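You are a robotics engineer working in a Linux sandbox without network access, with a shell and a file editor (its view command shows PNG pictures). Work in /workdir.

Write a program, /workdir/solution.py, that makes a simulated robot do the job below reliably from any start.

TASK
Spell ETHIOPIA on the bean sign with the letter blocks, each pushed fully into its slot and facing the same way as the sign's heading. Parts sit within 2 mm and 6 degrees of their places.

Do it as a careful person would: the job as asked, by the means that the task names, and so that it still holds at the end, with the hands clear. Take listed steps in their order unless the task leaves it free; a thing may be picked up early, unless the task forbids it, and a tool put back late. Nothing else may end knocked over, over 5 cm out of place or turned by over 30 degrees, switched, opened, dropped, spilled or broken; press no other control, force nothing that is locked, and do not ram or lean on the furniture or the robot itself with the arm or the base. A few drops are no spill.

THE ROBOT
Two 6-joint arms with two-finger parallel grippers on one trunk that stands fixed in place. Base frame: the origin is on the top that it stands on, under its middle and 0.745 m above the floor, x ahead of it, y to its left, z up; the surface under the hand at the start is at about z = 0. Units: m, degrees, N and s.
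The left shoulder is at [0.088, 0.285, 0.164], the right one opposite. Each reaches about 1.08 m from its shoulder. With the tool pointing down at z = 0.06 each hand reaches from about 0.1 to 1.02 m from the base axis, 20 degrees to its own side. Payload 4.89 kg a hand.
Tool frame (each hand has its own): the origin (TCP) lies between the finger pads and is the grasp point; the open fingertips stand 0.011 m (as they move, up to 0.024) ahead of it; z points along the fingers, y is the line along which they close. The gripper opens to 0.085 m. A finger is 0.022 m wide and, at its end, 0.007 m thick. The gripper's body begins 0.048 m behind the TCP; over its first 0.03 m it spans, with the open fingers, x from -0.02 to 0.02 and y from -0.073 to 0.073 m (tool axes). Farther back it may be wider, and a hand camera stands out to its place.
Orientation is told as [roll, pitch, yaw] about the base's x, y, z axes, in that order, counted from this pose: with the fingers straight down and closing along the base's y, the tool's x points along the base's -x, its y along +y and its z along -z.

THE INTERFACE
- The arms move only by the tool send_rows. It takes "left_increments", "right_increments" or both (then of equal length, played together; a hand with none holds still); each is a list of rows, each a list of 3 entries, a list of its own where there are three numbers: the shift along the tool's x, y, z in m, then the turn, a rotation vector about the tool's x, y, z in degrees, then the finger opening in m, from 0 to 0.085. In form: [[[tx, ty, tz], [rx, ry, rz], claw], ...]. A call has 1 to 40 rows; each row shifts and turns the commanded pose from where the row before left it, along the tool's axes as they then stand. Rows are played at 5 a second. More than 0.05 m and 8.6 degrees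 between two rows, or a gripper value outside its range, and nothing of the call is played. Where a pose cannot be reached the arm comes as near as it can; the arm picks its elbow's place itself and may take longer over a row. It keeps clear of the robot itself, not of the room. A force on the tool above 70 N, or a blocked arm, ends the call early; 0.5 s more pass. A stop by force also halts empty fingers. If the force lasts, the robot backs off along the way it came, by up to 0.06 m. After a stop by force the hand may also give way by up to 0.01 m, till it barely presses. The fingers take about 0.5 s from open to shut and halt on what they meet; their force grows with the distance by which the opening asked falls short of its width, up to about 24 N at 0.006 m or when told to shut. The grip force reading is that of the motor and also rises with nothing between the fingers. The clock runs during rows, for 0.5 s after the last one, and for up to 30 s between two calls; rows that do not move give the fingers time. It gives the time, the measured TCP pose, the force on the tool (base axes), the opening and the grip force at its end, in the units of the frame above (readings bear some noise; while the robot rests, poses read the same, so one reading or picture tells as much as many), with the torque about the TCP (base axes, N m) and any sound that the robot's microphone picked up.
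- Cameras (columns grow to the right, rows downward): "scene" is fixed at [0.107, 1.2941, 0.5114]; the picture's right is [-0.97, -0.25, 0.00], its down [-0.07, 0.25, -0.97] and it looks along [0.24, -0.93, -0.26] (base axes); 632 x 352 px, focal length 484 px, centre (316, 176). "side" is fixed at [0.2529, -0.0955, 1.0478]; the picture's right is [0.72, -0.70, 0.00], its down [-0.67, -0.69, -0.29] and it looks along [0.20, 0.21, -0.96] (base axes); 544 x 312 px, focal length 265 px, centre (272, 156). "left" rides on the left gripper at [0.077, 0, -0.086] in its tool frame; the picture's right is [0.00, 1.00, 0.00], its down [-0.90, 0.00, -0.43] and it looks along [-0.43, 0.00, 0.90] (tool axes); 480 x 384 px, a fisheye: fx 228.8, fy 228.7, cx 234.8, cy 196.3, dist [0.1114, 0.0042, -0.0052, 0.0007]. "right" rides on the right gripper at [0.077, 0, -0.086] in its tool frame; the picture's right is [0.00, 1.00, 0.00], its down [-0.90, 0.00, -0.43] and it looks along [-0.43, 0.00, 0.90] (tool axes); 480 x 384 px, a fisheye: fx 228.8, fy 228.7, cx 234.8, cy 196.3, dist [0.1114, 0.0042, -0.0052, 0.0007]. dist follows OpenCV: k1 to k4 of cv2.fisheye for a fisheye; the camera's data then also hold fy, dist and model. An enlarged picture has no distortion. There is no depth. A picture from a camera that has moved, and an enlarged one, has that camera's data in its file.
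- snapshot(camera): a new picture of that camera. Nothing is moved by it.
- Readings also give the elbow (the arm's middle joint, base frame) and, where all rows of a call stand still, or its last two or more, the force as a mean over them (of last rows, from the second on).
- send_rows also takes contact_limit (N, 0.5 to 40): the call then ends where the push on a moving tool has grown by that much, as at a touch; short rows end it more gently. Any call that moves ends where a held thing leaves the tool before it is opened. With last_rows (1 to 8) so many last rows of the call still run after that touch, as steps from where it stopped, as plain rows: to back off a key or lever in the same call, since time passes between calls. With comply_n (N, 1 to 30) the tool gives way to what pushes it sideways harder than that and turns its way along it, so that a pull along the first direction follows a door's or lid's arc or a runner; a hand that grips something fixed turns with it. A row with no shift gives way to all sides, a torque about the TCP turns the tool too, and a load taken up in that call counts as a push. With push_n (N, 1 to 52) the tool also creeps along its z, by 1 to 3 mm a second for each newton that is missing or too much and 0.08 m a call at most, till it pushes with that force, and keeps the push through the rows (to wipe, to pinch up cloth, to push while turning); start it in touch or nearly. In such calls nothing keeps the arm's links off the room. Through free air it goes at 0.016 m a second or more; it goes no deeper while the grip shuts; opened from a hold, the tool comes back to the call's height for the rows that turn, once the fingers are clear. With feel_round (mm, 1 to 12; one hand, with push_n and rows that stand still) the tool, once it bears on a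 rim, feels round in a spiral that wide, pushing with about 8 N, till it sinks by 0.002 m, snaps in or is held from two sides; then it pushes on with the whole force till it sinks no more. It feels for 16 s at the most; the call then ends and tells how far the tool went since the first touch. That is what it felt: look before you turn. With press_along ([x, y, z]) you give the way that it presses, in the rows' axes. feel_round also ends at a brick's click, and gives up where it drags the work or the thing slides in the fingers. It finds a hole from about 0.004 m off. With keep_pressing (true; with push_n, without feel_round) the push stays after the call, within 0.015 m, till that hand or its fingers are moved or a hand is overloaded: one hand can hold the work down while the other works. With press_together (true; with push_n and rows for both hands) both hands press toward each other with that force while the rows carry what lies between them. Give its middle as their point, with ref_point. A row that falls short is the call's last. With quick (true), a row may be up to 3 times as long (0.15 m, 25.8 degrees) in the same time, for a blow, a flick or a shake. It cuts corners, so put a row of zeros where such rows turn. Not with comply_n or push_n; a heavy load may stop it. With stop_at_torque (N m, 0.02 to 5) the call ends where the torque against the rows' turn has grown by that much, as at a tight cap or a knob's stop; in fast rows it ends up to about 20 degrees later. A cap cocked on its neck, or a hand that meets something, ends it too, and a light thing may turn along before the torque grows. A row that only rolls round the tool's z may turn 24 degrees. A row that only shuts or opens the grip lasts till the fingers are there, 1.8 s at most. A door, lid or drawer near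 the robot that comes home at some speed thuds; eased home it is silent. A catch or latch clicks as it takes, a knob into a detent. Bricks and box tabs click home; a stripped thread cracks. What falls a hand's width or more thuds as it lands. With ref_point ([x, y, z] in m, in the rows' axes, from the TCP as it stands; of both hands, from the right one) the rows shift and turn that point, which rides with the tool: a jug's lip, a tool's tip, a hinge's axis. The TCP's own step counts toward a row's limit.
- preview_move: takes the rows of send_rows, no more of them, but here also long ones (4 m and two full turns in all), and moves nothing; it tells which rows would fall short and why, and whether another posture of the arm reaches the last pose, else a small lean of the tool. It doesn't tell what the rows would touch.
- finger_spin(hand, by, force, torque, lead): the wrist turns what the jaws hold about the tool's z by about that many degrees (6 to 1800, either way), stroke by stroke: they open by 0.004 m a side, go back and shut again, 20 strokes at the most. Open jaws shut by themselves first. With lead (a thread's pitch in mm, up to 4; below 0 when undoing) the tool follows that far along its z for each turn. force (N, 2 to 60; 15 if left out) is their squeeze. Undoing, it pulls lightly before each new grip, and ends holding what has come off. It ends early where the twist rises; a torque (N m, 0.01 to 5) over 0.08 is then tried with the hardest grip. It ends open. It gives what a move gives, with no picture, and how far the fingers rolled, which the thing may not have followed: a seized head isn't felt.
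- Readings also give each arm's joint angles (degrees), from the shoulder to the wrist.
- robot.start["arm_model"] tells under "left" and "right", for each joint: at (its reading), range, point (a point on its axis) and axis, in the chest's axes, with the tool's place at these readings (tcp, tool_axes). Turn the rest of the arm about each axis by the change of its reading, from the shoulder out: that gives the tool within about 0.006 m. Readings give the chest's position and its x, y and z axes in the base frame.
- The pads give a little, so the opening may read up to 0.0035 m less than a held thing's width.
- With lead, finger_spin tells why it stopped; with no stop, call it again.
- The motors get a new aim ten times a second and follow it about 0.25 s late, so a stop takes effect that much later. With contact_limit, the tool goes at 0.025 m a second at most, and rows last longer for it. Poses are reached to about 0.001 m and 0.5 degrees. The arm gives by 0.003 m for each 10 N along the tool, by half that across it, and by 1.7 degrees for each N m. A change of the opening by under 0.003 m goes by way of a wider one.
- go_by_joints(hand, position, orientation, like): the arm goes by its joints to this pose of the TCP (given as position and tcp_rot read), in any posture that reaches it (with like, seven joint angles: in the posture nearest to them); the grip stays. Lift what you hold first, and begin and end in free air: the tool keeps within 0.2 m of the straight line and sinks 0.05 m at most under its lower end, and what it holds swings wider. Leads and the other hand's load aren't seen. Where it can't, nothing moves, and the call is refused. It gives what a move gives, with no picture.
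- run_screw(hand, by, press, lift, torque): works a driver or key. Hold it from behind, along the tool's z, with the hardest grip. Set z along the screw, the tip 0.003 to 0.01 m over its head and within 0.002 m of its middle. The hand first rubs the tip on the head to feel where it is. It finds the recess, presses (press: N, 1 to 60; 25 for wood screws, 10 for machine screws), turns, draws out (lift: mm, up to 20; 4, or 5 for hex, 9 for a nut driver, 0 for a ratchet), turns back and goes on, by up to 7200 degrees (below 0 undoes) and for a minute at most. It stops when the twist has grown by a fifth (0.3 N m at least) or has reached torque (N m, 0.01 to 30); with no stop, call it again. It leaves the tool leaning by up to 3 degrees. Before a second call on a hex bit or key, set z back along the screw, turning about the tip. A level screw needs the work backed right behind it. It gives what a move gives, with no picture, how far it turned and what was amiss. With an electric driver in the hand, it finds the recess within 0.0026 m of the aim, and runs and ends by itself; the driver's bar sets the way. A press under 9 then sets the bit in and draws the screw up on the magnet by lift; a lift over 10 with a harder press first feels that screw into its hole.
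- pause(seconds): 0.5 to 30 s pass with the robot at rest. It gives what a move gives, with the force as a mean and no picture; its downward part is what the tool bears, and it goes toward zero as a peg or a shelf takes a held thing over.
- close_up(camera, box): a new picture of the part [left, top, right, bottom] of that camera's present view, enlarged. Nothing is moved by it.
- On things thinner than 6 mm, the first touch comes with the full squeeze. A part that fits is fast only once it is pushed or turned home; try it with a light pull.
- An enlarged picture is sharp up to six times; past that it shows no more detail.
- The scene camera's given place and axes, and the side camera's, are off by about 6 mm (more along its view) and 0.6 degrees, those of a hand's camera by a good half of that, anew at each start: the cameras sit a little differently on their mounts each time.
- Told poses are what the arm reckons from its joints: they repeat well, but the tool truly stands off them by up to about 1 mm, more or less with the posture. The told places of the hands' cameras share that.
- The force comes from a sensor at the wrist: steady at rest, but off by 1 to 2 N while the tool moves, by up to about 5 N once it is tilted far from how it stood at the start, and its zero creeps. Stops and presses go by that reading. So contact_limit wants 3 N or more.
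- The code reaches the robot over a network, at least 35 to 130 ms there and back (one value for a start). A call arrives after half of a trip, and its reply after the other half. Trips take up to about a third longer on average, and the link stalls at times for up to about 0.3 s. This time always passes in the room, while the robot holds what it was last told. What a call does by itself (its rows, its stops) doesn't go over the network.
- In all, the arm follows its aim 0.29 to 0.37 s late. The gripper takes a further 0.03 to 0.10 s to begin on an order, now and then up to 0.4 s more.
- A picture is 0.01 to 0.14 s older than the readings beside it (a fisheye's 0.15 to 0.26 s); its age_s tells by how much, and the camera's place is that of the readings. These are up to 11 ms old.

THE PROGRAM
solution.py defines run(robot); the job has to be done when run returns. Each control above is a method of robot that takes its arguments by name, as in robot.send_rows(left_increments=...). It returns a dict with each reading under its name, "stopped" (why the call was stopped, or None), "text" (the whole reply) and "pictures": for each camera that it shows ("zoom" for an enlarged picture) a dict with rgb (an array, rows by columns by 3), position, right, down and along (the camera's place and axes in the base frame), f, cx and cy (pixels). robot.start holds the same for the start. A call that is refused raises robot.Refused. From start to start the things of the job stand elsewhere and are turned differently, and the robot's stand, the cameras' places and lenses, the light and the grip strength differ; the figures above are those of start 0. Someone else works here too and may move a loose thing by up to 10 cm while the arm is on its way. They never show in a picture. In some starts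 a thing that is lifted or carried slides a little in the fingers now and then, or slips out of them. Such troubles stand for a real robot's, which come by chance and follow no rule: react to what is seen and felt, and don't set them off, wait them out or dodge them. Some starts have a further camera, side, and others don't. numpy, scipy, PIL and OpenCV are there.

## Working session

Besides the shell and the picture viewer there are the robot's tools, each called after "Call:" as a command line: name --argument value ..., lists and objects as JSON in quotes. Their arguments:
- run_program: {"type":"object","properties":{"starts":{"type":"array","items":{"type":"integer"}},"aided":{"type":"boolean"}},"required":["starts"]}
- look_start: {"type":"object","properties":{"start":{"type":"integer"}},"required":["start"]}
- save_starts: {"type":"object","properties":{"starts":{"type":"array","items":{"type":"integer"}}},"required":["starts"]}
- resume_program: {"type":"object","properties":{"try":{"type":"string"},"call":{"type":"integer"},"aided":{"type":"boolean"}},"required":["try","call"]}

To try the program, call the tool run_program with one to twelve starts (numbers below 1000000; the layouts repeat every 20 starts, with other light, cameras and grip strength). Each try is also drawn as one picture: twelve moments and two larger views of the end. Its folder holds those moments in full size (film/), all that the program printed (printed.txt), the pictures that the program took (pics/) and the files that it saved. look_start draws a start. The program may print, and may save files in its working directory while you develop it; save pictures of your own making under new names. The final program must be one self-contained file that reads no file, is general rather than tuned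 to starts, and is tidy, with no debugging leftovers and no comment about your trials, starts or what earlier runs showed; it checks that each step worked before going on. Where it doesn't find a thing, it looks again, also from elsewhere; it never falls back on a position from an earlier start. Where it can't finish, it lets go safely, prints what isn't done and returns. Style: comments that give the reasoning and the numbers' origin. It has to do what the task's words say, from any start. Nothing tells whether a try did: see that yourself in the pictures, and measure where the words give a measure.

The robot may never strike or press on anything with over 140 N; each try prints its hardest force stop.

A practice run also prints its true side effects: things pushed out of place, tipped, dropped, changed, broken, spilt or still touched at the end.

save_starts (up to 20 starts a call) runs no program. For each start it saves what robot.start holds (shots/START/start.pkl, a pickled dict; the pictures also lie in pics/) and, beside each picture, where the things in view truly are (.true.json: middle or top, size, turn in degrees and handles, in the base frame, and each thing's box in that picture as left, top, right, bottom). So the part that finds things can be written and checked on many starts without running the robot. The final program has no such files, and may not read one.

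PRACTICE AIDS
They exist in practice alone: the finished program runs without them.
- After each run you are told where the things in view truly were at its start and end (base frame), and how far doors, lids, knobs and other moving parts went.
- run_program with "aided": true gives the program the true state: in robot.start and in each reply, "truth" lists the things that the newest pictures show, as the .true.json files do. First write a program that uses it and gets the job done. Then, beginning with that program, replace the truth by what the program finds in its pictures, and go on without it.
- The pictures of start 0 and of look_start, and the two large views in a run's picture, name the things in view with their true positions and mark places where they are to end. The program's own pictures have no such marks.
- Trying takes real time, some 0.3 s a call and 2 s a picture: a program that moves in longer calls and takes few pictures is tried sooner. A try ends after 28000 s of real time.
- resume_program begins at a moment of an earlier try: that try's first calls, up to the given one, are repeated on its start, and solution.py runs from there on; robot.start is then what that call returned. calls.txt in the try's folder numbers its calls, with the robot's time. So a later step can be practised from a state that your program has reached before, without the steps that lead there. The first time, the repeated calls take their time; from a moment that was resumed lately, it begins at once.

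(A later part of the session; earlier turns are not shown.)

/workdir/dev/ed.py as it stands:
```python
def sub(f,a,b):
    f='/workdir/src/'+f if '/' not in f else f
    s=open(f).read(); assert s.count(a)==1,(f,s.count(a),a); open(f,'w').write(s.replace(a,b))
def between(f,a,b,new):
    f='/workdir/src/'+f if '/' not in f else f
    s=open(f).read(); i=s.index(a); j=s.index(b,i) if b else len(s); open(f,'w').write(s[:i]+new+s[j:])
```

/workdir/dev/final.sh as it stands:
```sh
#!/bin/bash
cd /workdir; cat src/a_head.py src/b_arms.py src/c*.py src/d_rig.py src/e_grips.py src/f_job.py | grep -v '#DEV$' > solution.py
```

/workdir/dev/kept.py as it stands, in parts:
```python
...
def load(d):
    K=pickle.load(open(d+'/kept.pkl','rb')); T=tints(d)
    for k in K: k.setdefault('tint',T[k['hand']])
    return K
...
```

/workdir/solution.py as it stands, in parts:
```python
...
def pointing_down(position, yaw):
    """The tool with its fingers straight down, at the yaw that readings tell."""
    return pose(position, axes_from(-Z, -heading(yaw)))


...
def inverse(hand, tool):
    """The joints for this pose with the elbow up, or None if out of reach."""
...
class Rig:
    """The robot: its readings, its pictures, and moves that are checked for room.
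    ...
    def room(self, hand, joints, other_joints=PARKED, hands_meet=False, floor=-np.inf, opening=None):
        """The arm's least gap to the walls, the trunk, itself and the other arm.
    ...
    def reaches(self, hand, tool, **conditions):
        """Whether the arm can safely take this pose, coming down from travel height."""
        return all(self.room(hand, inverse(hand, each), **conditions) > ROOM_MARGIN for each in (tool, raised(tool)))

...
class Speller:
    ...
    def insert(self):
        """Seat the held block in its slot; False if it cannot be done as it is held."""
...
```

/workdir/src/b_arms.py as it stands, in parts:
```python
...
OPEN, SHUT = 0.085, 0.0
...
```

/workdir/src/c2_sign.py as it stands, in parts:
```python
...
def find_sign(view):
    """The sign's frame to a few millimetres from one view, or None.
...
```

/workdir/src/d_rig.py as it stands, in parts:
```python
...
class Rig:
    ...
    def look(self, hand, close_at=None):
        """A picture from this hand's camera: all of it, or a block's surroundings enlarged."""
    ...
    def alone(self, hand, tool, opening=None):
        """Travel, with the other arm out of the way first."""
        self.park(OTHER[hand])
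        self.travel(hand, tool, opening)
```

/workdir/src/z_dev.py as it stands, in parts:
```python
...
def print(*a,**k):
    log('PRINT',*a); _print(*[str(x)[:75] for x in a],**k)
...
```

```bash
cd /workdir; sed -n 1,135p solution.py; cat src/d_rig.py; ls dev shots 2>/dev/null | head -80
```

```text
"""Spell ETHIOPIA on the bean sign.

The hand cameras survey the table, are calibrated on the sign's slots, and find
and read the letter blocks. A standing block is gripped by its top and pushed
into its slot. A lying one is lifted by one hand and passed to the other, which
takes it by its top; one that no grip fits is first nudged round. Every step is
checked by sight or touch, and after a setback the table is surveyed anew. At
the end each letter is read back from the sign, and both arms draw back.

Lengths are in metres and angles in degrees, unless a comment says otherwise.
"""
import collections
import functools
import itertools

import cv2
import numpy as np
from scipy import ndimage
from scipy.optimize import least_squares
from scipy.spatial.distance import cdist
from scipy.spatial.transform import Rotation

WORD = "ETHIOPIA"
HANDS = ("right", "left")
OTHER = {"right": "left", "left": "right"}
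X, Y, Z = np.eye(3)


class Setback(Exception):
    """A step did not work out; the program looks again and plans anew."""


# --------------------------------------------------------------------------
# Poses (4 x 4 matrices) and boxes (a pose and three half sizes)
# --------------------------------------------------------------------------

def pose(position=(0, 0, 0), axes=np.eye(3)):
    matrix = np.eye(4)
    matrix[:3, :3], matrix[:3, 3] = axes, position
    return matrix


def rotation(axis, degrees):
    return pose(axes=Rotation.from_rotvec(axis * degrees, degrees=True).as_matrix())


def axes_from(z, x):
    """Right-handed axes with this z, and x as near as can be to the given."""
    z = z / np.linalg.norm(z)
    x = x - z * (x @ z)
    x = x / np.linalg.norm(x)
    return np.column_stack([x, np.cross(z, x), z])


def heading(degrees):
    return np.array([np.cos(np.radians(degrees)), np.sin(np.radians(degrees)), 0.0])


def pointing_down(position, yaw):
    """The tool with its fingers straight down, at the yaw that readings tell."""
    return pose(position, axes_from(-Z, -heading(yaw)))


def shifted(matrix, by):
    return pose(by) @ matrix


def apply(matrix, points):
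    return points @ matrix[:3, :3].T + matrix[:3, 3]


def apply_each(matrices, points):
    """The points as each of many poses places them, with the poses' axis last but one."""
    return np.einsum("fij,...j->...fi", matrices[:, :3, :3], points, optimize=True) + matrices[:, :3, 3]


def turn_between(a, b):
    """The rotation vector, in a's axes, that leads from a to b."""
    return Rotation.from_matrix(a[:3, :3].T @ b[:3, :3]).as_rotvec(degrees=True)


def apart(a, b):
    """The distance and the angle between two poses."""
    return np.array([np.linalg.norm(a[:3, 3] - b[:3, 3]), np.linalg.norm(turn_between(a, b))])


def box(low, high):
    return pose(np.add(low, high) / 2), np.abs(np.subtract(high, low)) / 2


def placed(frame, boxes):
    return [(frame @ own, half) for own, half in boxes]


def points_in(boxes, spacing):
    """Points that fill these boxes, corners included, at most so far apart."""
    def filling(half):
        lines = [np.linspace(-h, h, int(np.ceil(2 * h / spacing)) + 1) for h in half]
        return np.stack(np.meshgrid(*lines), axis=-1).reshape(-1, 3)
    return np.vstack([apply(frame, filling(half)) for frame, half in boxes])


def seen_from_boxes(points, boxes):
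    """The points in each box's own axes, and the boxes' half sizes to match."""
    frames, halves = (np.array(column) for column in zip(*boxes))
    return (points.reshape(-1, 3) - frames[:, None, :3, 3]) @ frames[:, :3, :3], halves[:, None]


def distances(points, boxes):
    """Each point's distance from the nearest box; negative inside one."""
    local, halves = seen_from_boxes(points, boxes)
    beyond = np.moveaxis(np.abs(local) - halves, -1, 0).copy()   # sums over the first axis are the quickest
    each = np.linalg.norm(np.maximum(beyond, 0), axis=0) + np.minimum(beyond.max(axis=0), 0)
    return each.min(axis=0).reshape(points.shape[:-1])


def clearance(points, boxes):
    return distances(points, boxes).min() if boxes else np.inf


def hidden(eye, points, boxes):
    """Which points lie behind a box; one that merely touches a box does not."""
    start, halves = seen_from_boxes(eye, boxes)
    way = seen_from_boxes(points, boxes)[0] - start + 1e-12
    crossings = (-halves - start) / way, (halves - start) / way
    enters, leaves = np.minimum(*crossings).max(axis=-1), np.maximum(*crossings).min(axis=-1)
    return ((enters < leaves) & (enters < 0.98) & (leaves > 0)).any(axis=0).reshape(points.shape[:-1])


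def plane_grid(frame, half_x, half_y, step):
    """Points on the x-y plane of a frame, x along the rows, centred on its origin."""
    xs, ys = (step * np.arange(-round(half / step), round(half / step) + 1) for half in (half_x, half_y))
    return apply(frame, np.stack([*np.meshgrid(xs, ys), np.zeros((len(ys), len(xs)))], axis=-1))


# --------------------------------------------------------------------------
# Driving the robot
# --------------------------------------------------------------------------

ROW_SHIFT, ROW_TURN, CALL_ROWS = 0.048, 8.4, 40   # just inside send_rows' limits
ROOM_MARGIN = 0.015                               # kept between an arm and all else
TALLEST = 0.103                                   # the top of a seated letter
TRAVEL_HEIGHT = 0.195                             # a carried block clears that by 28 mm
NEAREST_SIDE_WALL = ARM_FOOT[1] - 0.11            # it just leaves room for the parked arm


def steps_between(start, goal, step):
    """Poses on the straight line after start, up to goal, that each fit into a row."""
    shift, turn = goal[:3, 3] - start[:3, 3], turn_between(start, goal)
    count = int(max(np.linalg.norm(shift) / step, np.linalg.norm(turn) / ROW_TURN)) + 1
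    return [shifted(start @ rotation(turn, part), part * shift) for part in np.arange(1, count + 1) / count]


def even_steps(hand, start, goal):
    """The fewest even steps of the joints that each fit into a row."""
    count = 1
    while True:
        path = np.linspace(start, goal, count + 1)
        poses = [forward(hand, joints)[0] for joints in path]
        excess = np.max([apart(a, b) / [ROW_SHIFT - 0.002, ROW_TURN - 0.4] for a, b in itertools.pairwise(poses)])
        if excess <= 1:
            return list(path[1:])
        count = max(count + 1, int(count * excess))


def raised(tool):
    return shifted(tool, Z * max(0, TRAVEL_HEIGHT - tool[2, 3]))


def backed(tool, distance):
    return tool @ pose(-distance * Z)


class Rig:
    """The robot: its readings, its pictures, and moves that are checked for room.

    Each move starts from the measured pose, and so makes up for the play of
    about 1 mm that the move before it has left."""

    def __init__(self, robot):
        self.robot, self.state = robot, robot.start
        self.opening = {hand: OPEN for hand in HANDS}
        self.mount = {hand: np.eye(4) for hand in HANDS}
        self.tint = {hand: tint_of(robot.start["pictures"][hand]["rgb"]) for hand in HANDS}
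        # These views only serve to work out where a camera would show a point.
        self.lens = {hand: self.view(hand, robot.start["pictures"][hand]) for hand in HANDS}
        # The walls ahead (an x) and on the right (a y). Until the sign tells
        # where they are, they are taken to be as near as they can be.
        hands = np.vstack([arm_spheres(hand, self.joints(hand))[3] for hand in HANDS])
        self.wall, self.side_wall = np.max(hands[:, 0] + hands[:, 3]) + ROOM_MARGIN, NEAREST_SIDE_WALL

    def tool(self, hand):
        turn = Rotation.from_euler("xyz", self.state[hand + "_tcp_rot"], degrees=True)
        return pose(self.state[hand + "_position"], turn.as_matrix() @ np.diag([-1.0, 1.0, -1.0]))

    def joints(self, hand):
        return np.delete(self.state[hand + "_joint angles"], 2)   # the third is a dummy

    def width(self, hand):
        return self.state[hand + "_gripper_width"]

    def gripper_boxes(self, hand):
        return placed(self.tool(hand), finger_boxes(self.width(hand)) + WRIST_BOXES)

    def call(self, control, **arguments):
        try:
            return getattr(self.robot, control)(**arguments)
        except self.robot.Refused as refusal:
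            raise Setback(f"the robot refused {control}: {refusal}") from None

    # ---- pictures

    def view(self, hand, picture, other_hand=()):
        return View(hand, picture, self.tool(hand), self.width(hand), self.mount[hand], self.tint[hand], other_hand)

    def as_for_lens(self, hand, tool, points):
        """Points that lie to the lens view as these lie to the hand at this pose."""
        return apply(self.lens[hand].tool @ np.linalg.inv(tool), points)

    def look(self, hand, close_at=None):
        """A picture from this hand's camera: all of it, or a block's surroundings enlarged."""
        if close_at is None:
            picture = self.call("snapshot", camera=hand)["pictures"][hand]
        else:
            lens, point = self.lens[hand], self.as_for_lens(hand, self.tool(hand), close_at)
            # 50 mm all round, but enlarged six times at most: more shows no more.
            half = round(np.clip(0.05 * lens.picture["f"] / np.linalg.norm(point - lens.eye), 40, 120))
            middle = np.clip(lens.project(point), half, np.array(lens.shade.shape[1::-1]) - half).astype(int)
            corners = [*(middle - half).tolist(), *(middle + half).tolist()]
            picture = self.call("close_up", camera=hand, box=corners)["pictures"]["zoom"]
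        return self.view(hand, picture, self.gripper_boxes(OTHER[hand]))

    # ---- room

    def room(self, hand, joints, other_joints=PARKED, hands_meet=False, floor=-np.inf, opening=None):
        """The arm's least gap to the walls, the trunk, itself and the other arm.

        The hand must keep above the floor given, the rest above all blocks.
        Empty fingers count as wide open, unless an opening is given."""
        if joints is None:
            return -np.inf
        widest = {each: OPEN * (self.opening[each] != SHUT) for each in HANDS}
        inner, forearm, wrist, tool = arm_spheres(hand, joints, opening or widest[hand])
        other = arm_spheres(OTHER[hand], other_joints, widest[OTHER[hand]])
        arm = np.vstack([forearm, wrist])
        whole = np.vstack([inner, arm, tool])
        return min(self.wall - np.max(whole[:, 0] + whole[:, 3]), np.min(whole[:, 1] - whole[:, 3]) - self.side_wall,
                   np.min(arm[:, 2] - arm[:, 3]) - TALLEST, np.min(tool[:, 2] - tool[:, 3]) - floor,
                   gap(whole, np.vstack([TRUNK, *other[:3]])),
                   gap(np.vstack([inner, arm]) if hands_meet else whole, other[3]),
                   gap(np.vstack([wrist, tool]), inner) - 0.014,   # the robot itself balks at about 30 mm
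                   gap(tool[6:], forearm))   # the first six are the gripper's body, next to the wrist

    def hands_meet(self):
        return gap(*(arm_spheres(hand, self.joints(hand))[3] for hand in HANDS)) < ROOM_MARGIN

    def reaches(self, hand, tool, **conditions):
        """Whether the arm can safely take this pose, coming down from travel height."""
        return all(self.room(hand, inverse(hand, each), **conditions) > ROOM_MARGIN for each in (tool, raised(tool)))

    def route(self, hand, tool):
        """Poses that lead through free air to this one, or None.

        The straight line comes first, turning as evenly moving joints would, so
        that the arm keeps its posture. Then come the arcs of even joints, if
        need be by way of postures drawn in toward the shoulder, or of any."""
        start, goal, other = self.joints(hand), inverse(hand, tool), self.joints(OTHER[hand])
        if goal is None:
            return None
        # An arm that stands in a tight place may leave it, but not get closer.
        needed = min(ROOM_MARGIN, self.room(hand, start, other, floor=TALLEST) - 0.001)
        even, middle, drawn_in = even_steps(hand, start, goal), (start + goal) / 2, [-5, 105, 100, 90]
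        line = np.linspace(self.tool(hand)[:3, 3], tool[:3, 3], len(even) + 1)[1:]
        straight = [inverse(hand, pose(point, forward(hand, joints)[0][:3, :3])) for point, joints in zip(line, even)]
        detours = [[], [np.r_[middle[0], drawn_in, middle[5]]]]
        detours += [[np.r_[start[0], first, start[5]], np.r_[goal[0], second, goal[5]]]
                    for first, second in itertools.product((drawn_in, PARKED[1:5]), repeat=2)]
        strays = np.random.default_rng(0).normal(size=(200, 1, 6)) * np.linspace(8, 30, 200)[:, None, None]
        detours += list(np.clip(middle + strays * [1, 1, 1, 1, 0.3, 1], JOINT_LOW, JOINT_HIGH))
        arcs = ([joints for a, b in itertools.pairwise([start, *detour, goal]) for joints in even_steps(hand, a, b)]
                for detour in detours)
        for path in itertools.chain([straight], arcs):
            if (all(self.room(hand, joints, other, floor=TALLEST) > needed for joints in path)
                    and np.abs(np.diff([start, *path], axis=0)).max() < 30):   # no joint may flip round
                return [forward(hand, joints)[0] for joints in path]
        return None

    # ---- moves

    def play(self, hand, waypoints, step=ROW_SHIFT, rest=0, **options):
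        """Lead the tool through these poses and rest; returns why it stopped early, or None."""
        poses = [self.tool(hand)]
        for waypoint in waypoints:
            poses += steps_between(poses[-1], waypoint, step)
        rows = [[(np.linalg.inv(a) @ b)[:3, 3].tolist(), turn_between(a, b).tolist(), self.opening[hand]]
                for a, b in itertools.pairwise(poses + poses[-1:] * rest)]
        for first in range(0, len(rows), CALL_ROWS):
            self.state = self.call("send_rows", **{hand + "_increments": rows[first:first + CALL_ROWS]}, **options)
            if self.state["stopped"]:
                return self.state["stopped"]
        return None

    def move(self, hand, *waypoints, step=0.03):
        """Go through free air, and rest for a row so that a picture is sharp."""
        stopped = self.play(hand, waypoints, step, rest=1)
        missed = apart(self.tool(hand), waypoints[-1])[0]
        if stopped or missed > 0.02:
            raise Setback(stopped or f"the {hand} hand fell short by {missed * 1000:.0f} mm")

    def touch(self, hand, tool, newtons):
        """Go slowly toward a pose till the push has grown by so much; returns the way left."""
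        self.play(hand, [tool], 0.004, contact_limit=newtons)
        return apart(self.tool(hand), tool)[0]

    def press_down(self, hand, newtons, **options):
        """Creep straight down till the push is that strong, and keep it for a second."""
        self.play(hand, [], rest=5, push_n=newtons, press_along=(-self.tool(hand)[2, :3]).tolist(), **options)

    def fingers(self, hand, opening):
        self.opening[hand] = opening
        self.play(hand, [], rest=1)   # such a row lasts till the fingers are there

    def rise(self, hand):
        if self.tool(hand)[2, 3] < TRAVEL_HEIGHT - 0.003:
            self.move(hand, raised(self.tool(hand)))

    def travel(self, hand, tool, opening=None):
        """Go up, across and down to a pose; the fingers move only once they are up."""
        self.rise(hand)
        route = self.route(hand, raised(tool))
        if route is None:
            raise Setback(f"there is no free way for the {hand} arm")
        if opening is not None:
            self.opening[hand] = opening
        self.move(hand, *route[:-1], raised(tool), tool, step=ROW_SHIFT)

    def parked(self, hand):
        return np.abs(self.joints(hand) - PARKED).max() < 3

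    def park(self, hand):
        if not self.parked(hand):
            self.travel(hand, forward(hand, PARKED)[0], OPEN)

    def alone(self, hand, tool, opening=None):
        """Travel, with the other arm out of the way first."""
        self.park(OTHER[hand])
        self.travel(hand, tool, opening)


dev:
askew.py
base.py
build.sh
cal0.py
data.py
ed.py
fake.py
final.sh
kept.py
kin0.py
mont.py
show.py
surv.py
t_cal.py
t_cal2.py
t_cal3.py
t_calls.py
t_chan.py
t_det.py
t_det2.py
t_det3.py
t_err.py
t_faces.py
t_held.py
t_kept.py
t_loss.py
t_mosaic.py
t_plan.py
t_slide.py
t_slide2.py
t_surv.py
t_wall.py
tools_dump.py

shots:
0
1
10
11
12
13
14
15
16
17
18
19
2
3
4
5
6
7
8
9
```

```bash
cd /workdir; cat src/f_job.py | grep -v '#DEV$' | sed -n 1,330p
```

```text
# --------------------------------------------------------------------------
# The job
# --------------------------------------------------------------------------

# Where the right camera surveys from (the left one opposite): how far behind
# the sign, how far to the left, and the tool's yaw. The first four show the
# slots at three yaws, for the calibration; the rest look back at the blocks.
SURVEY = [(0.06, 0.10, -90), (0.03, -0.07, 0), (0.03, -0.25, 0), (0.06, -0.14, 90),
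          (0.27, -0.07, 150), (0.29, -0.25, 160), (0.16, -0.40, 90)]
# Further stations for a block that has strayed: in front of the sign, far aside and far back.
OUTSKIRTS = [(-0.11, -0.03, 90), (-0.11, -0.2, 90), (-0.07, -0.38, 60), (0.15, -0.54, 90),
             (0.37, -0.32, 140), (0.37, -0.08, 180)]
MOST_SETBACKS = 6    # in a row, with no letter seated in between
MOST_MOVES = 60      # eight if all goes well
PUSH = 10            # newtons, to seat a block: the fit is loose, and more makes it creep in the fingers

Plan = collections.namedtuple("Plan", "cost block hand grip opening")


def is_home(frame, seat):
    """Whether a block is fully in its slot.

    Only with its tenon in the slot can it stand upright at that height, so
    sideways the test leaves room for a sign that has been nudged. The job
    allows 2 mm and 6 degrees; a measured angle may be 2 degrees off."""
    return abs(frame[2, 3] - seat[2, 3]) < 0.002 and np.all(apart(frame, seat) < [0.006, 4])


class Speller:
    def __init__(self, robot):
        self.rig = Rig(robot)
        self.sign = self.stand = None   # the sign's frame, and the same as read from the robot's side
        self.blocks = []
        self.failed_grips = []                 # tool poses at which a block could not be picked up
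        self.in_vain = collections.Counter()   # how often a letter, hand and width ended in a set-down
        self.surveys = 0
        # The held block, the hand that has it, its pose in that hand, the pads' distance.
        self.held = self.holder = self.in_hand = self.held_width = None

    # ---- what is known

    @property
    def fixtures(self):
        return placed(self.stand, FIXTURES)

    def neighbours(self, block, place, radius=0.25):
        """The boxes of the other blocks round a place."""
        return boxes_of(other for other in self.blocks
                        if other is not block and np.linalg.norm(other.middle - place) < radius)

    def surroundings(self, block):
        return self.fixtures + self.neighbours(block, block.middle)

    def seat(self, slot):
        return slot_frame(self.sign, slot) @ pose(BODY[2] * Z)

    def seated(self, slot):
        """The block that is in this slot as it should be, or None."""
        return next((block for block in self.blocks if block is not self.held and block.letter == WORD[slot]
                     and is_home(block.frame, self.seat(slot))), None)

    def open_slots(self):
        return [slot for slot in range(len(WORD)) if not self.seated(slot)]

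    def loose_blocks(self):
        done = [self.seated(slot) for slot in range(len(WORD))]
        return [block for block in self.blocks if block not in done]

    def unfound_letters(self):
        """The letters still needed that no block is known to bear."""
        return (collections.Counter(WORD[slot] for slot in self.open_slots())
                - collections.Counter(block.letter for block in self.loose_blocks()))

    def slots_for(self, block):
        letters = block.letter or self.unfound_letters()
        return [slot for slot in self.open_slots() if WORD[slot] in letters]

    def on_sign(self, block):
        row = placed(self.sign, [box([-0.18, -0.03, 0], [0.18, 0.03, 0.1])])
        return clearance(apply(block.frame, BLOCK_POINTS), row) < 0

    # ---- looking

    def locate_sign(self):
        """Find the sign roughly, which also tells where the walls are."""
        rig = self.rig
        for hand in HANDS:   # a hand may start close to the wall, where it has no room to turn
            tool = rig.tool(hand)
            rig.move(hand, shifted(tool, [min(0, 0.42 - tool[0, 3]), 0, 0.04 * (tool[2, 3] < 0.45)]))
        # From the first place the camera takes in all that lies between the arms; the others add the sides.
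        for place in ([0.28, 0.04, 0.27], [0.3, -0.12, 0.3], [0.3, 0.2, 0.3], [0.24, 0.04, 0.3], [0.4, 0.04, 0.36]):
            rig.alone("right", pointing_down(place, 0), OPEN)
            self.stand = find_sign(rig.look("right"))
            if self.stand is not None:
                rig.wall = self.stand[0, 3] + WALL_BEHIND_SIGN
                rig.side_wall = min(NEAREST_SIDE_WALL, self.stand[1, 3] - WALL_RIGHT_OF_SIGN)
                return
        raise Setback("the sign is not in sight")

    def tour(self, stations):
        """Pictures from both hands. Each new survey stands a little elsewhere than the last."""
        rig, views = self.rig, []
        elsewhere = 0.025 * heading(137 * self.surveys) * (self.surveys > 1)   # the golden angle never repeats
        yaw_behind = np.degrees(np.arctan2(self.stand[1, 1], self.stand[0, 1]))
        for hand in sorted(HANDS, key=rig.parked):
            mirror = MIRROR[hand][1]
            for behind, left, yaw in stations:
                eye = apply(self.stand, np.array([-left * mirror, behind, 0.2 - SIGN_TOP])) + elsewhere
                yaw = yaw * mirror + yaw_behind
                tool = pointing_down(eye + CAMERA_ON_TOOL[0, 3] * heading(yaw), yaw)
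                if rig.reaches(hand, tool):
                    rig.alone(hand, tool, OPEN)
                    views.append(rig.look(hand))
        return views

    def measure_sign(self, views):
        """Find the sign's place from its open slots; the first time, calibrate the cameras too."""
        rig, first = self.rig, self.sign is None
        stand, sightings = calibrate(views, self.stand, first)
        if first:
            if min(sightings[hand] for hand in HANDS) < 12:   # about half of what a clear sign gives
                raise Setback("a hand camera sees too few of the sign's slots")
            for view in views:
                rig.mount[view.hand] = rig.lens[view.hand].mount = view.mount
            self.sign = stand @ rotation(Z, 0 if heading_is_in_front(views, stand) else 180)
            self.stand = stand
        elif sightings.total() > 3:
            self.sign, self.stand = stand @ np.linalg.inv(self.stand) @ self.sign, stand

    def survey(self, thorough=False):
        """Find the sign and all blocks anew, and read what can be read of them.

        If letters are missing, the search widens; unless it is to be thorough,
        unread blocks are first hoped to bear them."""
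        if self.sign is None:
            self.locate_sign()
        self.surveys += 1
        views = self.tour(SURVEY)
        self.measure_sign(views)
        before = self.blocks
        self.take_stock(views, before, (0.24, 0.48))   # the board, and a hand's width or more all round
        if self.unfound_letters().total() > (0 if thorough else sum(not block.letter for block in self.blocks)):
            self.take_stock(views + self.tour(OUTSKIRTS), before, (0.34, WALL_RIGHT_OF_SIGN))

    def take_stock(self, views, before, half_size):
        """Find the blocks in an area round the board; those that have not moved keep their letters."""
        self.blocks = find_blocks(views, apply(self.stand, 0.1 * Y), half_size, self.fixtures)
        for block in self.blocks:
            for old, turn in itertools.product(before, (0, 180)):
                frame = block.frame @ rotation(Z, turn)
                if old.letter and np.all(apart(frame, old.frame) < [0.003, 6]):
                    block.frame, block.letter = frame, old.letter
            if not block.letter:
                read_block(block, views, self.surroundings(block))

    def viewpoints(self, frame, boxes):
        """Hands and tool poses with a clear sight of a block's -y face, best first."""
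        rig, face = self.rig, face_of(frame)
        letter, with_margin = plane_grid(face, 0.016, 0.019, 0.008), points_in([(frame, BODY + 0.01)], 0.02)
        eyes = []
        for slant, azimuth in itertools.product(range(20, 100, 15), range(0, 360, 20)):
            sight = np.cos(np.radians(slant)) * Z + np.sin(np.radians(slant)) * heading(azimuth)
            # At 0.24 m the camera is high enough for the fingers to clear all blocks.
            distance = max(0.22, (0.24 - face[2, 3]) / sight[2])
            eye = face[:3, 3] + distance * sight
            if sight @ face[:3, 2] > 0.3 and distance < 0.34 and not hidden(eye, letter, boxes).any():
                eyes.append((sight @ face[:3, 2] / distance, azimuth, eye))
        hands = [OTHER[self.holder]] if self.held else sorted(HANDS, key=rig.parked)
        other = rig.joints(self.holder) if self.held else PARKED
        for tilt, hand in itertools.product((0, 45), hands):
            for _, azimuth, eye in sorted(eyes, key=lambda option: -option[0]):
                turns = [rotation(heading(azimuth + 90), tilt) @ pointing_down(0 * Z, yaw) for yaw in range(0, 360, 30)]
                tools = [shifted(turn, eye - apply(turn, CAMERA_ON_TOOL[:3, 3])) for turn in turns]
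                tools = [tool for tool in tools if rig.lens[hand].sees(rig.as_for_lens(hand, tool, with_margin)).all()
                         and rig.reaches(hand, tool, other_joints=other, floor=TALLEST)]
                if tools:
                    yield hand, min(tools, key=lambda tool: np.abs(inverse(hand, tool) - rig.joints(hand)).max())

    def close_ups(self, block, frame, count=2):
        """Close-ups of one face of a block, each from another place, taken as asked for."""
        rig = self.rig
        boxes = self.surroundings(block) + (rig.gripper_boxes(self.holder) if self.held else [])
        for hand, tool in itertools.islice(self.viewpoints(frame, boxes), 0, 3 * count, 3):
            if not self.held:
                rig.park(OTHER[hand])
            rig.rise(hand)
            if rig.route(hand, raised(tool)):
                rig.travel(hand, tool, OPEN)
                yield rig.look(hand, frame[:3, 3])

    def read(self, block):
        """Look closely at a block's faces till one of them shows its letter."""
        for frame in [block.frame, block.frame @ rotation(Z, 180)][:1 if block.blank else 2]:
            for view in self.close_ups(block, frame):
                boxes = self.surroundings(block)
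                fitted, _ = fit_block([view], frame, boxes, [0.001] * 3, [1.5] * 3)
                reading = read_face([view], fitted, boxes)
                if reading == BLANK:
                    block.frame, block.blank = frame @ rotation(Z, 180), True
                    break
                if reading:
                    block.frame, block.letter = frame, reading
                    return

    def see_held(self):
        """Check that the block is still held, and measure how it lies in the hand."""
        rig, hand = self.rig, self.holder
        self.check_grip(hand, self.held_width)
        view = rig.look(hand, apply(rig.tool(hand), self.in_hand[:3, 3]))
        in_hand = fit_held(view, self.in_hand)
        if in_hand is None:
            raise Setback("the held block is not to be made out")
        self.take(hand, self.held, in_hand, self.held_width)

    def see_again(self, block, hand):
        """Check from above that a block is where it was, and measure its place anew."""
        view, boxes = self.rig.look(hand, block.middle), self.surroundings(block)
        (frame, score), (rival, its_score) = (
            fit_block([view], block.frame, boxes, [shift, shift, 0], [0, 0, turn], rounds=10, samples=120)
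            for shift, turn in ((0.001, 1.5), (0.008, 10)))
        if its_score > score + 0.05:
            frame, score = rival, its_score
        # In one view a block scores 0.6, or 0.4 in the hand's shadow; an empty place 0.1 to 0.3.
        if score < 0.35 or np.any(apart(frame, block.frame) > [0.004, 8]):
            raise Setback(f"the block {block.letter or '?'} is not where it was")
        return frame

    def see_seat(self, slot):
        """A slot's seat as the holding hand sees it: the sign is loose, and may have been nudged."""
        frame = slot_frame(self.sign, slot)
        middle = find_slot(self.rig.look(self.holder, frame[:3, 3]), frame, 0.005)
        return self.seat(slot) if middle is None else shifted(self.seat(slot), (middle - frame[:3, 3]) * [1, 1, 0])

    # ---- planning

    def insertion(self, hand, block, in_hand, width):
        """A slot into which the hand can push the block as it holds it, or None."""
        for slot in self.slots_for(block):
            seat = self.seat(slot)
            tool, others = seat @ np.linalg.inv(in_hand), self.neighbours(block, seat[:3, 3])
            way_down = np.vstack([apply(seat, BLOCK_POINTS) + height * Z for height in (0, 0.05)])
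            if (lean(tool) < STEEPEST and clearance(way_down, others) > 0.002
                    and clearance(apply(tool, releasing_points(width)), others + self.fixtures) > 0.003
                    and self.rig.reaches(hand, tool, opening=width + RELEASE)):
                return slot
        return None

    def seats_with(self, hand, block, grip):
        return self.insertion(hand, block, np.linalg.inv(grip.tool), grip.width) is not None

    def top_grips(self, hand, block):
        """The grips on its top with which this hand could seat the block."""
        return (grip for grip in TOP_GRIPS if self.seats_with(hand, block, grip))

    def way_cost(self, block, hand, grip):
        """What the way to the slot costs, if this hand takes the block with this grip."""
        if grip.way == PASSED_ON and any(self.top_grips(OTHER[hand], block)):
            # An unread block may turn out to need the left slots, which the right arm reaches best.
            return PASSED_ON + (not block.letter and hand == "right")
        return 0 if grip.way == 0 and block.letter and self.seats_with(hand, block, grip) else SET_DOWN

    def plan(self, blocks, obstacles):
        """The cheapest way to pick up one of these blocks, or None."""
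        best, fixtures = Plan(np.inf, None, None, None, None), self.fixtures
        others = {block: boxes_of(other for other in obstacles if other is not block
                                  and np.linalg.norm(other.middle - block.middle) < 0.2) for block in blocks}
        for grip, block in itertools.product(GRIPS, blocks):
            tool = block.frame @ grip.tool
            # An unread block comes late: it may be a spare, or be read once it stands free.
            cost = grip.cost + lean(tool) / 30 + 2 * (not block.letter)
            if cost >= best.cost or lean(tool) > STEEPEST:
                continue
            opening, room = room_to_grip(tool, grip.width, others[block], fixtures)
            # A block's place is known to 1 mm; 5 mm of room is plenty, 2 mm nearly a set-down's worth.
            cost += 0.5 * max(0, 5 - 1000 * room) ** 2
            cost += 3 * sum(np.all(apart(tool, failed) < [0.008, 20]) for failed in self.failed_grips)
            for hand in HANDS:
                if room > 0.001 and cost < best.cost and self.rig.reaches(hand, tool, opening=opening):
                    whole = cost - grip.way + self.way_cost(block, hand, grip) + 0.3 * self.rig.parked(hand)
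                    whole += 2 * self.in_vain[block.letter, hand, grip.width]
                    best = min(best, Plan(whole, block, hand, grip, opening), key=lambda plan: plan.cost)
        return best if best.block else None

    # ---- handling

    def take(self, hand, block, in_hand, width):
        self.held, self.holder, self.in_hand, self.held_width = block, hand, in_hand, width
        block.frame = self.rig.tool(hand) @ in_hand

    def check_grip(self, hand, width):
        """The pads give by up to 3.5 mm; any other width is not the block held as meant."""
        if not -0.004 < self.rig.width(hand) - width < 0.002:
            raise Setback(f"the {hand} fingers are {self.rig.width(hand) * 1000:.0f} mm apart, not {width * 1000:.0f}")

    def close_on(self, hand, tool, width):
        """Bring the fingers round a block, feeling their way for the last 25 mm, and shut them."""
        self.rig.move(hand, backed(tool, 0.025))
        if self.rig.touch(hand, tool, 5) > 0.003:
            raise Setback(f"the {hand} fingers met something on their way to a block")
        self.rig.fingers(hand, SHUT)
        self.check_grip(hand, width)

    def release(self, hand):
        self.rig.fingers(hand, min(OPEN, self.rig.width(hand) + RELEASE))

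    def pick(self, plan):
        """Look at a block once more from just above, grip it and lift it."""
        rig, (_, block, hand, grip, opening) = self.rig, plan
        try:
            rig.alone(hand, backed(block.frame @ grip.tool, 0.05), opening)
            block.frame = self.see_again(block, hand)   # someone may have moved it meanwhile
            self.close_on(hand, block.frame @ grip.tool, grip.width)
        except Setback:
            self.failed_grips.append(block.frame @ grip.tool)
            if rig.opening[hand] == SHUT:
                rig.fingers(hand, max(opening, min(OPEN, rig.width(hand) + RELEASE)))
            raise
        self.take(hand, block, between_pads(np.linalg.inv(rig.tool(hand)) @ block.frame, grip.width), grip.width)
        rig.rise(hand)
        self.check_grip(hand, grip.width)

    def meetings(self, grip):
        """Places for the held block at which the other hand can take it with this grip.

        The two hands lean toward each other from their own sides, like a V."""
        rig, giver, taker = self.rig, self.holder, OTHER[self.holder]
        giving = np.linalg.inv(self.in_hand)
        # The nudge settles which way is down when the hands are right opposite.
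        own = pose(axes=axes_from(giving[:3, 2] - grip.tool[:3, 2], giving[:3, 2] + grip.tool[:3, 2] + 1e-3 * X))
        places = [np.array([self.stand[0, 3] + behind, left, TRAVEL_HEIGHT + 0.01])
```

```bash
cd /workdir; cat src/f_job.py | grep -v '#DEV$' | sed -n 330,600p; cat src/e_grips.py | grep -v '#DEV$'
```

```text
        places = [np.array([self.stand[0, 3] + behind, left, TRAVEL_HEIGHT + 0.01])
                  for behind in (0.22, 0.16, 0.28) for left in (0, 0.1, -0.1)]
        frames = [pose(place, axes_from(heading(90 + yaw) * MIRROR[giver], -Z)) @ own.T
                  for yaw in (0, 20, -20) for place in places]
        for frame in [rig.tool(giver) @ self.in_hand] * (not rig.parked(taker)) + frames:
            taking, joints = frame @ grip.tool, inverse(giver, frame @ giving)
            if (rig.room(giver, joints, floor=TALLEST) > ROOM_MARGIN
                    and rig.reaches(taker, taking, other_joints=joints, hands_meet=True)
                    and rig.reaches(taker, backed(taking, 0.1), other_joints=joints)):
                yield frame

    def free_top_grips(self, grips):
        """Those of these grips for which the holding hand leaves 3 mm of room."""
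        fingers = finger_boxes(self.held_width) + finger_boxes(self.held_width + RELEASE)
        giver = placed(np.linalg.inv(self.in_hand), fingers + WRIST_BOXES)
        taker = np.vstack([gripper_points(2 * BODY[1]), gripper_points(TAKING)])
        return (grip for grip in grips if clearance(apply(grip.tool, taker), giver) > 0.003)

    def go_to_meeting(self, grips):
        """Bring the held block to where it can be taken with one of these grips; returns that."""
        for grip in self.free_top_grips(grips):
            for frame in self.meetings(grip):
                if np.any(apart(frame, self.rig.tool(self.holder) @ self.in_hand) > [0.001, 0.5]):
                    self.rig.alone(self.holder, frame @ np.linalg.inv(self.in_hand))
                self.see_held()
                return grip
        return None

    def pass_on(self):
        """Give the held block to the other hand, which takes its top; False if it cannot."""
        rig, block, giver, taker = self.rig, self.held, self.holder, OTHER[self.holder]
        if not block.letter:   # it lay on its face, which now looks toward the other hand
            if self.go_to_meeting(TOP_GRIPS):
                self.read(block)
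                self.in_hand = np.linalg.inv(rig.tool(giver)) @ block.frame
            if not block.letter:
                return False
        grip = self.go_to_meeting(self.top_grips(taker, block))
        if grip is None:
            return False
        rig.travel(taker, backed(block.frame @ grip.tool, 0.1), TAKING)
        self.see_held()   # it may have slid meanwhile
        grip = next(self.free_top_grips(other for other in self.top_grips(taker, block)
                                        if apart(other.tool, grip.tool)[1] < 1), None)
        if grip is None:
            return False
        self.close_on(taker, block.frame @ grip.tool, grip.width)
        self.take(taker, block, between_pads(np.linalg.inv(rig.tool(taker)) @ block.frame, grip.width), grip.width)
        self.part_hands()
        self.check_grip(taker, grip.width)
        rig.park(giver)
        return True

    def part_hands(self):
        """If the hands are together, the one that is not to hold the block opens and backs off."""
        if self.holder and self.rig.hands_meet():
            hand = OTHER[self.holder]
            self.release(hand)
            self.rig.move(hand, backed(self.rig.tool(hand), 0.1))

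    def push_home(self, tool, feel):
        """Lower the tenon into its slot; whether the block came down to the sign."""
        rig, hand = self.rig, self.holder

        def above():
            self.check_grip(hand, self.held_width)
            return rig.tool(hand)[2, 3] - tool[2, 3]

        # In stages, each mending the last; the tenon is 12 mm long. Something unseen may be in the way.
        if rig.touch(hand, shifted(tool, 0.035 * Z), 6) > 0.005:
            return False
        rig.move(hand, shifted(tool, 0.02 * Z))
        rig.touch(hand, shifted(tool, -0.008 * Z), 6)
        if not -0.007 < above() < 0.02:   # it met nothing, or something other than the sign
            return False
        rig.press_down(hand, PUSH)   # the chamfers guide it in from about 1 mm off
        if above() > 0.005:          # it stands on the rim
            rig.press_down(hand, PUSH, feel_round=feel)
        if above() > 0.001:          # it may have been on its way down when the press ended
            rig.press_down(hand, PUSH)
        return -0.008 < above() < 0.0025   # too low, it has only been pushed up in the fingers

    def insert(self):
        """Seat the held block in its slot; False if it cannot be done as it is held."""
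        rig, hand, block = self.rig, self.holder, self.held
        for feel in (2, 4, 5):   # mm: narrowly at first, lest it drag the sign; the next letter is 7 mm away
            slot = self.insertion(hand, block, self.in_hand, self.held_width)
            if slot is None:
                return False
            # Behind the row the block shows against the board, not against its like.
            # A camera that looks on from behind needs more distance, or the block hides the slot.
            tool, back = self.seat(slot) @ np.linalg.inv(self.in_hand), self.stand[:3, 1]
            rig.alone(hand, raised(shifted(tool, back * (0.045 + 0.04 * max(0, tool[:3, 0] @ back)))))
            self.see_held()
            if self.insertion(hand, block, self.in_hand, self.held_width) != slot:
                continue
            seat = self.see_seat(slot)
            tool = seat @ np.linalg.inv(self.in_hand)
            rig.move(hand, raised(tool))
            if self.push_home(tool, feel):
                self.release(hand)
                self.held, block.frame = None, seat
                rig.rise(hand)
                self.see_again(block, hand)
                return True
            rig.rise(hand)
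        raise Setback(f"the {block.letter} does not go into its slot")

    def set_down(self):
        """Put the held block on a free part of the table, upright if the hand can."""
        rig, hand, block = self.rig, self.holder, self.held
        # Behind the board and midway between the arms, both reach it from any side.
        spots = [np.array([self.stand[0, 3] + behind, left, 0]) for behind in (0.25, 0.29)
                 for left in np.arange(-0.24, 0.25, 0.03)]
        spots.sort(key=lambda spot: abs(spot[1]) / 10 - min(0.08, clearance(spot, self.neighbours(block, spot))))
        ways = sorted([(2, 0), (0, 0), (0, 180), (1, 0), (1, 180)], key=lambda way: (way[0] != 2) * STEEPEST / 2 + lean(
            resting_frame(way[0], 0 * Z, 0) @ rotation(Z, way[1]) @ np.linalg.inv(self.in_hand)))
        for (upright, turn), spot, angle in itertools.product(ways, spots, range(0, 360, 45)):
            frame = resting_frame(upright, spot, angle) @ rotation(Z, turn)
            frame[2, 3] -= apply(frame, BLOCK_POINTS)[:, 2].min()
            tool = frame @ np.linalg.inv(self.in_hand)
            points = np.vstack([apply(frame, BLOCK_POINTS), apply(tool, releasing_points(self.held_width))])
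            things = self.fixtures[:-1] + self.neighbours(block, spot)   # all but the table
            if lean(tool) < STEEPEST + 20 and clearance(points, things) > 0.015 and rig.reaches(hand, tool):
                rig.alone(hand, shifted(tool, 0.03 * Z))
                rig.touch(hand, shifted(tool, -0.012 * Z), 4)
                self.release(hand)
                self.held, block.frame = None, frame
                rig.rise(hand)
                return
        raise Setback("there is no free place to put the block down")

    def nudge(self, blocks):
        """Push a block that no grip fits some 30 mm along, off its middle so that it turns."""
        rig, opening = self.rig, 0.004   # nearly shut, the fingers fit between the sign and the rack
        for block, hand, yaw, aside, turn in itertools.product(
                blocks, HANDS, range(0, 360, 30), (0.012, -0.012), range(0, 360, 90)):
            own, boxes, way = apply(block.frame, BLOCK_POINTS), self.surroundings(block), heading(yaw)
            height = own[:, 2].min() + 0.005 + tip_ahead(opening)
            end = block.middle * [1, 1, 0] + aside * heading(yaw + 90) + height * Z
            tools = [pointing_down(end - back * way, yaw + turn) for back in (0.065, 0.04, 0.02, 0)]
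            swept = [apply(tool, gripper_points(opening)) for tool in tools]
            if (clearance(own + 0.03 * way + 0.004 * Z, boxes) > 0
                    and min(clearance(np.vstack(swept), boxes), clearance(swept[0], boxes_of([block]))) > 0.003
                    and all(rig.reaches(hand, tool, opening=opening) for tool in tools)):
                rig.alone(hand, tools[0], opening)
                rig.touch(hand, tools[-1], 4)
                rig.move(hand, shifted(rig.tool(hand), -0.008 * way))
                return

    def let_go(self):
        """Leave both hands empty and up, without dropping anything."""
        self.part_hands()
        if self.held and self.rig.width(self.holder) > 0.005:
            self.set_down()
        self.held = None
        for hand in HANDS:
            if self.rig.opening[hand] == SHUT:
                self.release(hand)
            self.rig.rise(hand)

    # ---- the whole

    def move_one_block(self):
        """Bring the block that is easiest to take to its slot, or a step nearer to it."""
        for block in self.loose_blocks():
            if not block.letter and (self.unfound_letters() or self.on_sign(block)):
                self.read(block)
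        wanted = [block for block in self.loose_blocks() if self.slots_for(block) or self.on_sign(block)]
        # If blocks lie too close for any clean grip, a finger may brush one that is to be moved anyway.
        unwanted = [block for block in self.blocks if block not in wanted]
        plan = self.plan(wanted, self.blocks) or self.plan(wanted, unwanted)
        if plan is None:
            if not self.open_slots():   # reading has shown that the last ones are in place
                return
            self.nudge(wanted)
            raise Setback("no block for the open slots is found that a hand can grip")
        self.pick(plan)
        if not ((plan.block.letter and self.insert()) or (self.pass_on() and self.insert())):
            self.in_vain[plan.block.letter, plan.hand, plan.grip.width] += 1
            self.set_down()

    def read_back(self):
        """Check from the front that each slot has its letter, fully home and facing the reader."""
        for slot, letter in enumerate(WORD):
            block = self.seated(slot)
            seat = pose(block.middle * [1, 1, 0] + self.seat(slot)[2, 3] * Z, self.sign[:3, :3])
            for view in self.close_ups(block, seat, 3):
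                boxes = self.surroundings(block)
                frame, score = fit_block([view], seat, boxes, [0.001, 0.0005, 0.003], [1.5, 2.5, 1], seat[:3, :3])
                reading = read_face([view], frame, boxes)
                if score > 0.4 and reading == letter and is_home(frame, seat):
                    break
            else:
                block.letter = None
                raise Setback(f"slot {slot + 1} does not show its {letter} as it should")

    def spell(self):
        """Work till the word has been read back, or no more headway is made."""
        surveyed, setbacks, fewest_open = False, 0, len(WORD)
        for _ in range(MOST_MOVES):
            try:
                if not surveyed:
                    self.let_go()
                    self.survey(thorough=setbacks > 2)
                    surveyed = True
                elif self.open_slots():
                    self.move_one_block()
                    if len(self.open_slots()) < fewest_open:
                        setbacks, fewest_open = 0, len(self.open_slots())
                else:
                    self.read_back()
                    return True
            except Setback as setback:
                print("Looking again:", setback)
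                surveyed, setbacks = False, setbacks + 1
                if setbacks > MOST_SETBACKS:
                    break
        return False

    def withdraw(self):
        """Put down what is still held, and take both hands well clear of the sign."""
        try:
            self.let_go()
            for hand in HANDS:
                self.rig.park(hand)
        except Setback as setback:
            print("The hands could not be drawn back:", setback)


def run(robot):
    speller = Speller(robot)
    done = speller.spell()
    speller.withdraw()
    if done:
        print(f"{WORD} is spelt and has been read back from the sign.")
    elif speller.sign is None:
        print("Not done: the sign was not found.")
    else:
        missing = ", ".join(f"{WORD[slot]} in slot {slot + 1}" for slot in speller.open_slots())
        print("Not done:", missing or "the word could not be read back from the sign")
# --------------------------------------------------------------------------
# The ways to grip a block
# --------------------------------------------------------------------------

# Plans are compared by a cost. Going straight to the slot costs nothing; these
# are the costs of the other ways to get there.
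PASSED_ON, SET_DOWN = 3, 6
STEEPEST = 50   # leaning further, the gripper's body comes down to the table

# The tool's pose in the block's frame, the width between the pads, the cost of
# the shortest way to the slot that the grip allows, and the whole cost.
Grip = collections.namedtuple("Grip", "tool width way cost")


def lean(tool):
    return np.degrees(np.arccos(np.clip(-tool[2, 2], -1, 1)))


def all_grips():
    """Grips across a block's thickness, width or length from all sides, cheapest first."""
    pad = plane_grid(pose(), 0.0105, 0.018, 0.0015).reshape(-1, 3)[:, :2] - [0, 0.01875]   # 22 x 37.5 mm
    grips = []
    for closing, width, middle, face in [(Y, 0.016, 0 * Z, BODY), (X, 0.036, 0 * Z, BODY),
                                         (Z, 0.058, -0.006 * Z, TENON[1])]:
        for angle, aside, depth in itertools.product(range(0, 360, 15), (0, 0.005, -0.005, 0.012, -0.012),
                                                     (0.018, 0.0135, 0.009)):
            z = rotation(closing, angle)[:3, :3] @ (-Z if closing is not Z else Y)
            x = np.cross(closing, z)
            tips = aside * x + (depth - np.abs(z) @ BODY) * z
            on_pad = tips + pad @ [x, z]
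            touching = on_pad[(np.abs(on_pad) <= face).all(axis=1)]
            area = len(touching) * 1.5 ** 2   # mm^2: 400 at the most
            if area < 90:
                continue
            # From the top the block goes straight into a slot. From elsewhere
            # it can be passed on if the pads leave its upper half free.
            way = (SET_DOWN if closing is Z else 0 if z[2] < -0.8
                   else PASSED_ON if z[2] > -0.6 and touching[:, 2].max() < 0.001 else SET_DOWN)
            cost = way + 3 * max(0, 1 - area / 400) + abs((angle + 45) % 90 - 45) / 30 + 0.5 * (closing is not Y)
            position = middle + tips - tip_ahead(width) * z
            grips += [Grip(pose(position, axes_from(z, side * x)), width, way, cost) for side in (1, -1)]
    return sorted(grips, key=lambda grip: grip.cost)


GRIPS = all_grips()
TOP_GRIPS = [grip for grip in GRIPS if grip.tool[2, 2] < -0.99 and grip.width < 0.02]
RELEASE = 0.012   # the fingers open by this much to let go
TAKING = 0.036    # the opening to take a block from the other hand: 10 mm to spare on each side


def releasing_points(width):
    """The gripper both as it holds a block and once it has let go."""
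    return np.vstack([gripper_points(width), gripper_points(round(width + RELEASE, 4))])


def room_to_grip(tool, width, blocks, fixtures):
    """The best opening with which to come down, and the room that it leaves a finger.

    Room is what is less: the gap to the block inside, or to other things
    outside. Fixtures cannot be knocked over, so they count as 2.5 mm further."""
    best = (-np.inf, None)
    for inside in (0.007, 0.005, 0.0035, 0.0025):
        if inside > best[0]:
            opening = round(width + 2 * inside, 4)
            # The tips swing forward as they shut.
            points = apply(backed(tool, tip_ahead(opening) - tip_ahead(width)), gripper_points(opening))
            hard = clearance(points, fixtures)
            room = min(inside, clearance(points, blocks), hard + 0.0025) if hard > 0.001 else -np.inf
            best = max(best, (room, opening), key=lambda option: option[0])
    room, opening = best
    return opening, min(room, clearance(apply(tool, gripper_points(width)), blocks))   # when shut, too


def between_pads(in_hand, width):
    """A measured pose of a held block, made to agree with the pads that hold it."""
    closing = np.argmax(np.abs(in_hand[1, :3]))
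    y = np.eye(3)[closing] * np.sign(in_hand[1, closing])
    z = in_hand[2, :3] - y * (y @ in_hand[2, :3])
    tool = np.linalg.inv(in_hand)
    tool[:3, :3] = axes_from(z, np.cross(y, z))
    tool[closing, 3] = BODY[closing] - width / 2   # off the middle only if the tenon is between them
    return np.linalg.inv(tool)
```

```bash
cd /workdir; cat > /tmp/reach.py <<'E'
import sys,pickle,types
sys.path.insert(0,'/workdir')
import solution as S, numpy as np
R=types.SimpleNamespace(start=pickle.load(open('shots/0/start.pkl','rb')))
rig=S.Rig(R)
for wall in (None,0.56):
    if wall: rig.wall=wall
    print('wall',rig.wall)
    for p in ([0.28,0.04,0.27],[0.3,-0.12,0.3],[0.36,-0.12,0.3],[0.33,-0.06,0.3],[0.34,-0.08,0.3],[0.34,-0.1,0.3],[0.38,-0.12,0.3],[0.3,0.2,0.3],[0.24,0.04,0.3],[0.4,0.04,0.36]):
        t=S.pointing_down(p,0)
        print(p,rig.reaches('right',t),round(rig.room('right',S.inverse('right',t)),3))
ws=[]
for s in range(20):
    R=types.SimpleNamespace(start=pickle.load(open(f'shots/{s}/start.pkl','rb')))
    rig=S.Rig(R); ws.append(round(rig.wall,3))
    print(s,rig.wall.round(3),[rig.reaches('right',S.pointing_down(p,0)) for p in ([0.28,0.04,0.27],[0.36,-0.12,0.3],[0.34,-0.08,0.3],[0.3,0.2,0.3],[0.24,0.04,0.3],[0.4,0.04,0.36])])
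E
python3 /tmp/reach.py
```

```text
wall 0.7392733142252785
[0.28, 0.04, 0.27] True 0.04
[0.3, -0.12, 0.3] False -0.011
[0.36, -0.12, 0.3] True 0.017
[0.33, -0.06, 0.3] True 0.021
[0.34, -0.08, 0.3] True 0.018
[0.34, -0.1, 0.3] False 0.012
[0.38, -0.12, 0.3] True 0.025
[0.3, 0.2, 0.3] True 0.021
[0.24, 0.04, 0.3] True 0.04
[0.4, 0.04, 0.36] True 0.04
wall 0.56
[0.28, 0.04, 0.27] True 0.04
[0.3, -0.12, 0.3] False -0.011
[0.36, -0.12, 0.3] True 0.017
[0.33, -0.06, 0.3] True 0.021
[0.34, -0.08, 0.3] True 0.018
[0.34, -0.1, 0.3] False 0.012
[0.38, -0.12, 0.3] True 0.025
[0.3, 0.2, 0.3] True 0.021
[0.24, 0.04, 0.3] True 0.04
[0.4, 0.04, 0.36] True 0.04
0 0.739 [True, True, True, True, True, True]
1 0.675 [True, True, True, True, True, True]
2 0.658 [True, True, True, True, True, True]
3 0.606 [True, True, True, True, True, True]
4 0.534 [True, True, True, True, True, True]
5 0.538 [True, True, True, True, True, True]
6 0.675 [True, True, True, True, True, True]
7 0.653 [True, True, True, True, True, True]
8 0.6 [True, True, True, True, True, True]
9 0.532 [True, True, True, True, True, True]
10 0.599 [True, True, True, True, True, True]
11 0.709 [True, True, True, True, True, True]
12 0.595 [True, True, True, True, True, True]
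13 0.595 [True, True, True, True, True, True]
14 0.659 [True, True, True, True, True, True]
15 0.615 [True, True, True, True, True, True]
16 0.619 [True, True, True, True, True, True]
17 0.615 [True, True, True, True, True, True]
18 0.534 [True, True, True, True, True, True]
19 0.531 [True, True, True, True, True, True]
```

```bash
cd /workdir; python3 - <<'E'
import sys; sys.path.insert(0,'dev')
from ed import *
sub('f_job.py','''        for place in ([0.28, 0.04, 0.27], [0.3, -0.12, 0.3], [0.3, 0.2, 0.3], [0.24, 0.04, 0.3], [0.4, 0.04, 0.36]):
            rig.alone("right", pointing_down(place, 0), OPEN)
            self.stand = find_sign(rig.look("right"))
            if self.stand is not None:
''','''        for place in ([0.28, 0.04, 0.27], [0.38, -0.12, 0.3], [0.3, 0.2, 0.3], [0.24, 0.04, 0.3], [0.4, 0.04, 0.36]):
            if rig.reaches("right", pointing_down(place, 0)):
                rig.alone("right", pointing_down(place, 0), OPEN)
                self.stand = find_sign(rig.look("right"))
            if self.stand is not None:
''')
E
grep -n "self.stand = " src/f_job.py
```

```text
32:        self.sign = self.stand = None   # the sign's frame, and the same as read from the robot's side
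94:                self.stand = find_sign(rig.look("right"))
128:            self.stand = stand
130:            self.sign, self.stand = stand @ np.linalg.inv(self.stand) @ self.sign, stand
```

```bash
cd /workdir; python3 - <<'E'
import sys; sys.path.insert(0,'dev')
from ed import *
sub('f_job.py','''            if rig.reaches("right", pointing_down(place, 0)):
                rig.alone("right", pointing_down(place, 0), OPEN)
                self.stand = find_sign(rig.look("right"))
''','''            tool = pointing_down(place, 0)
            if not rig.reaches("right", tool):
                continue
            rig.alone("right", tool, OPEN)
            self.stand = find_sign(rig.look("right"))
''')
E
dev/final.sh; python3 -c "import solution"; awk 'length>120' solution.py | wc -l; md5sum solution.py; cp solution.py /tmp/final_v1.py
```

```text
0
b19370e0c7ee8e95447ad55d571c94fc  solution.py
```

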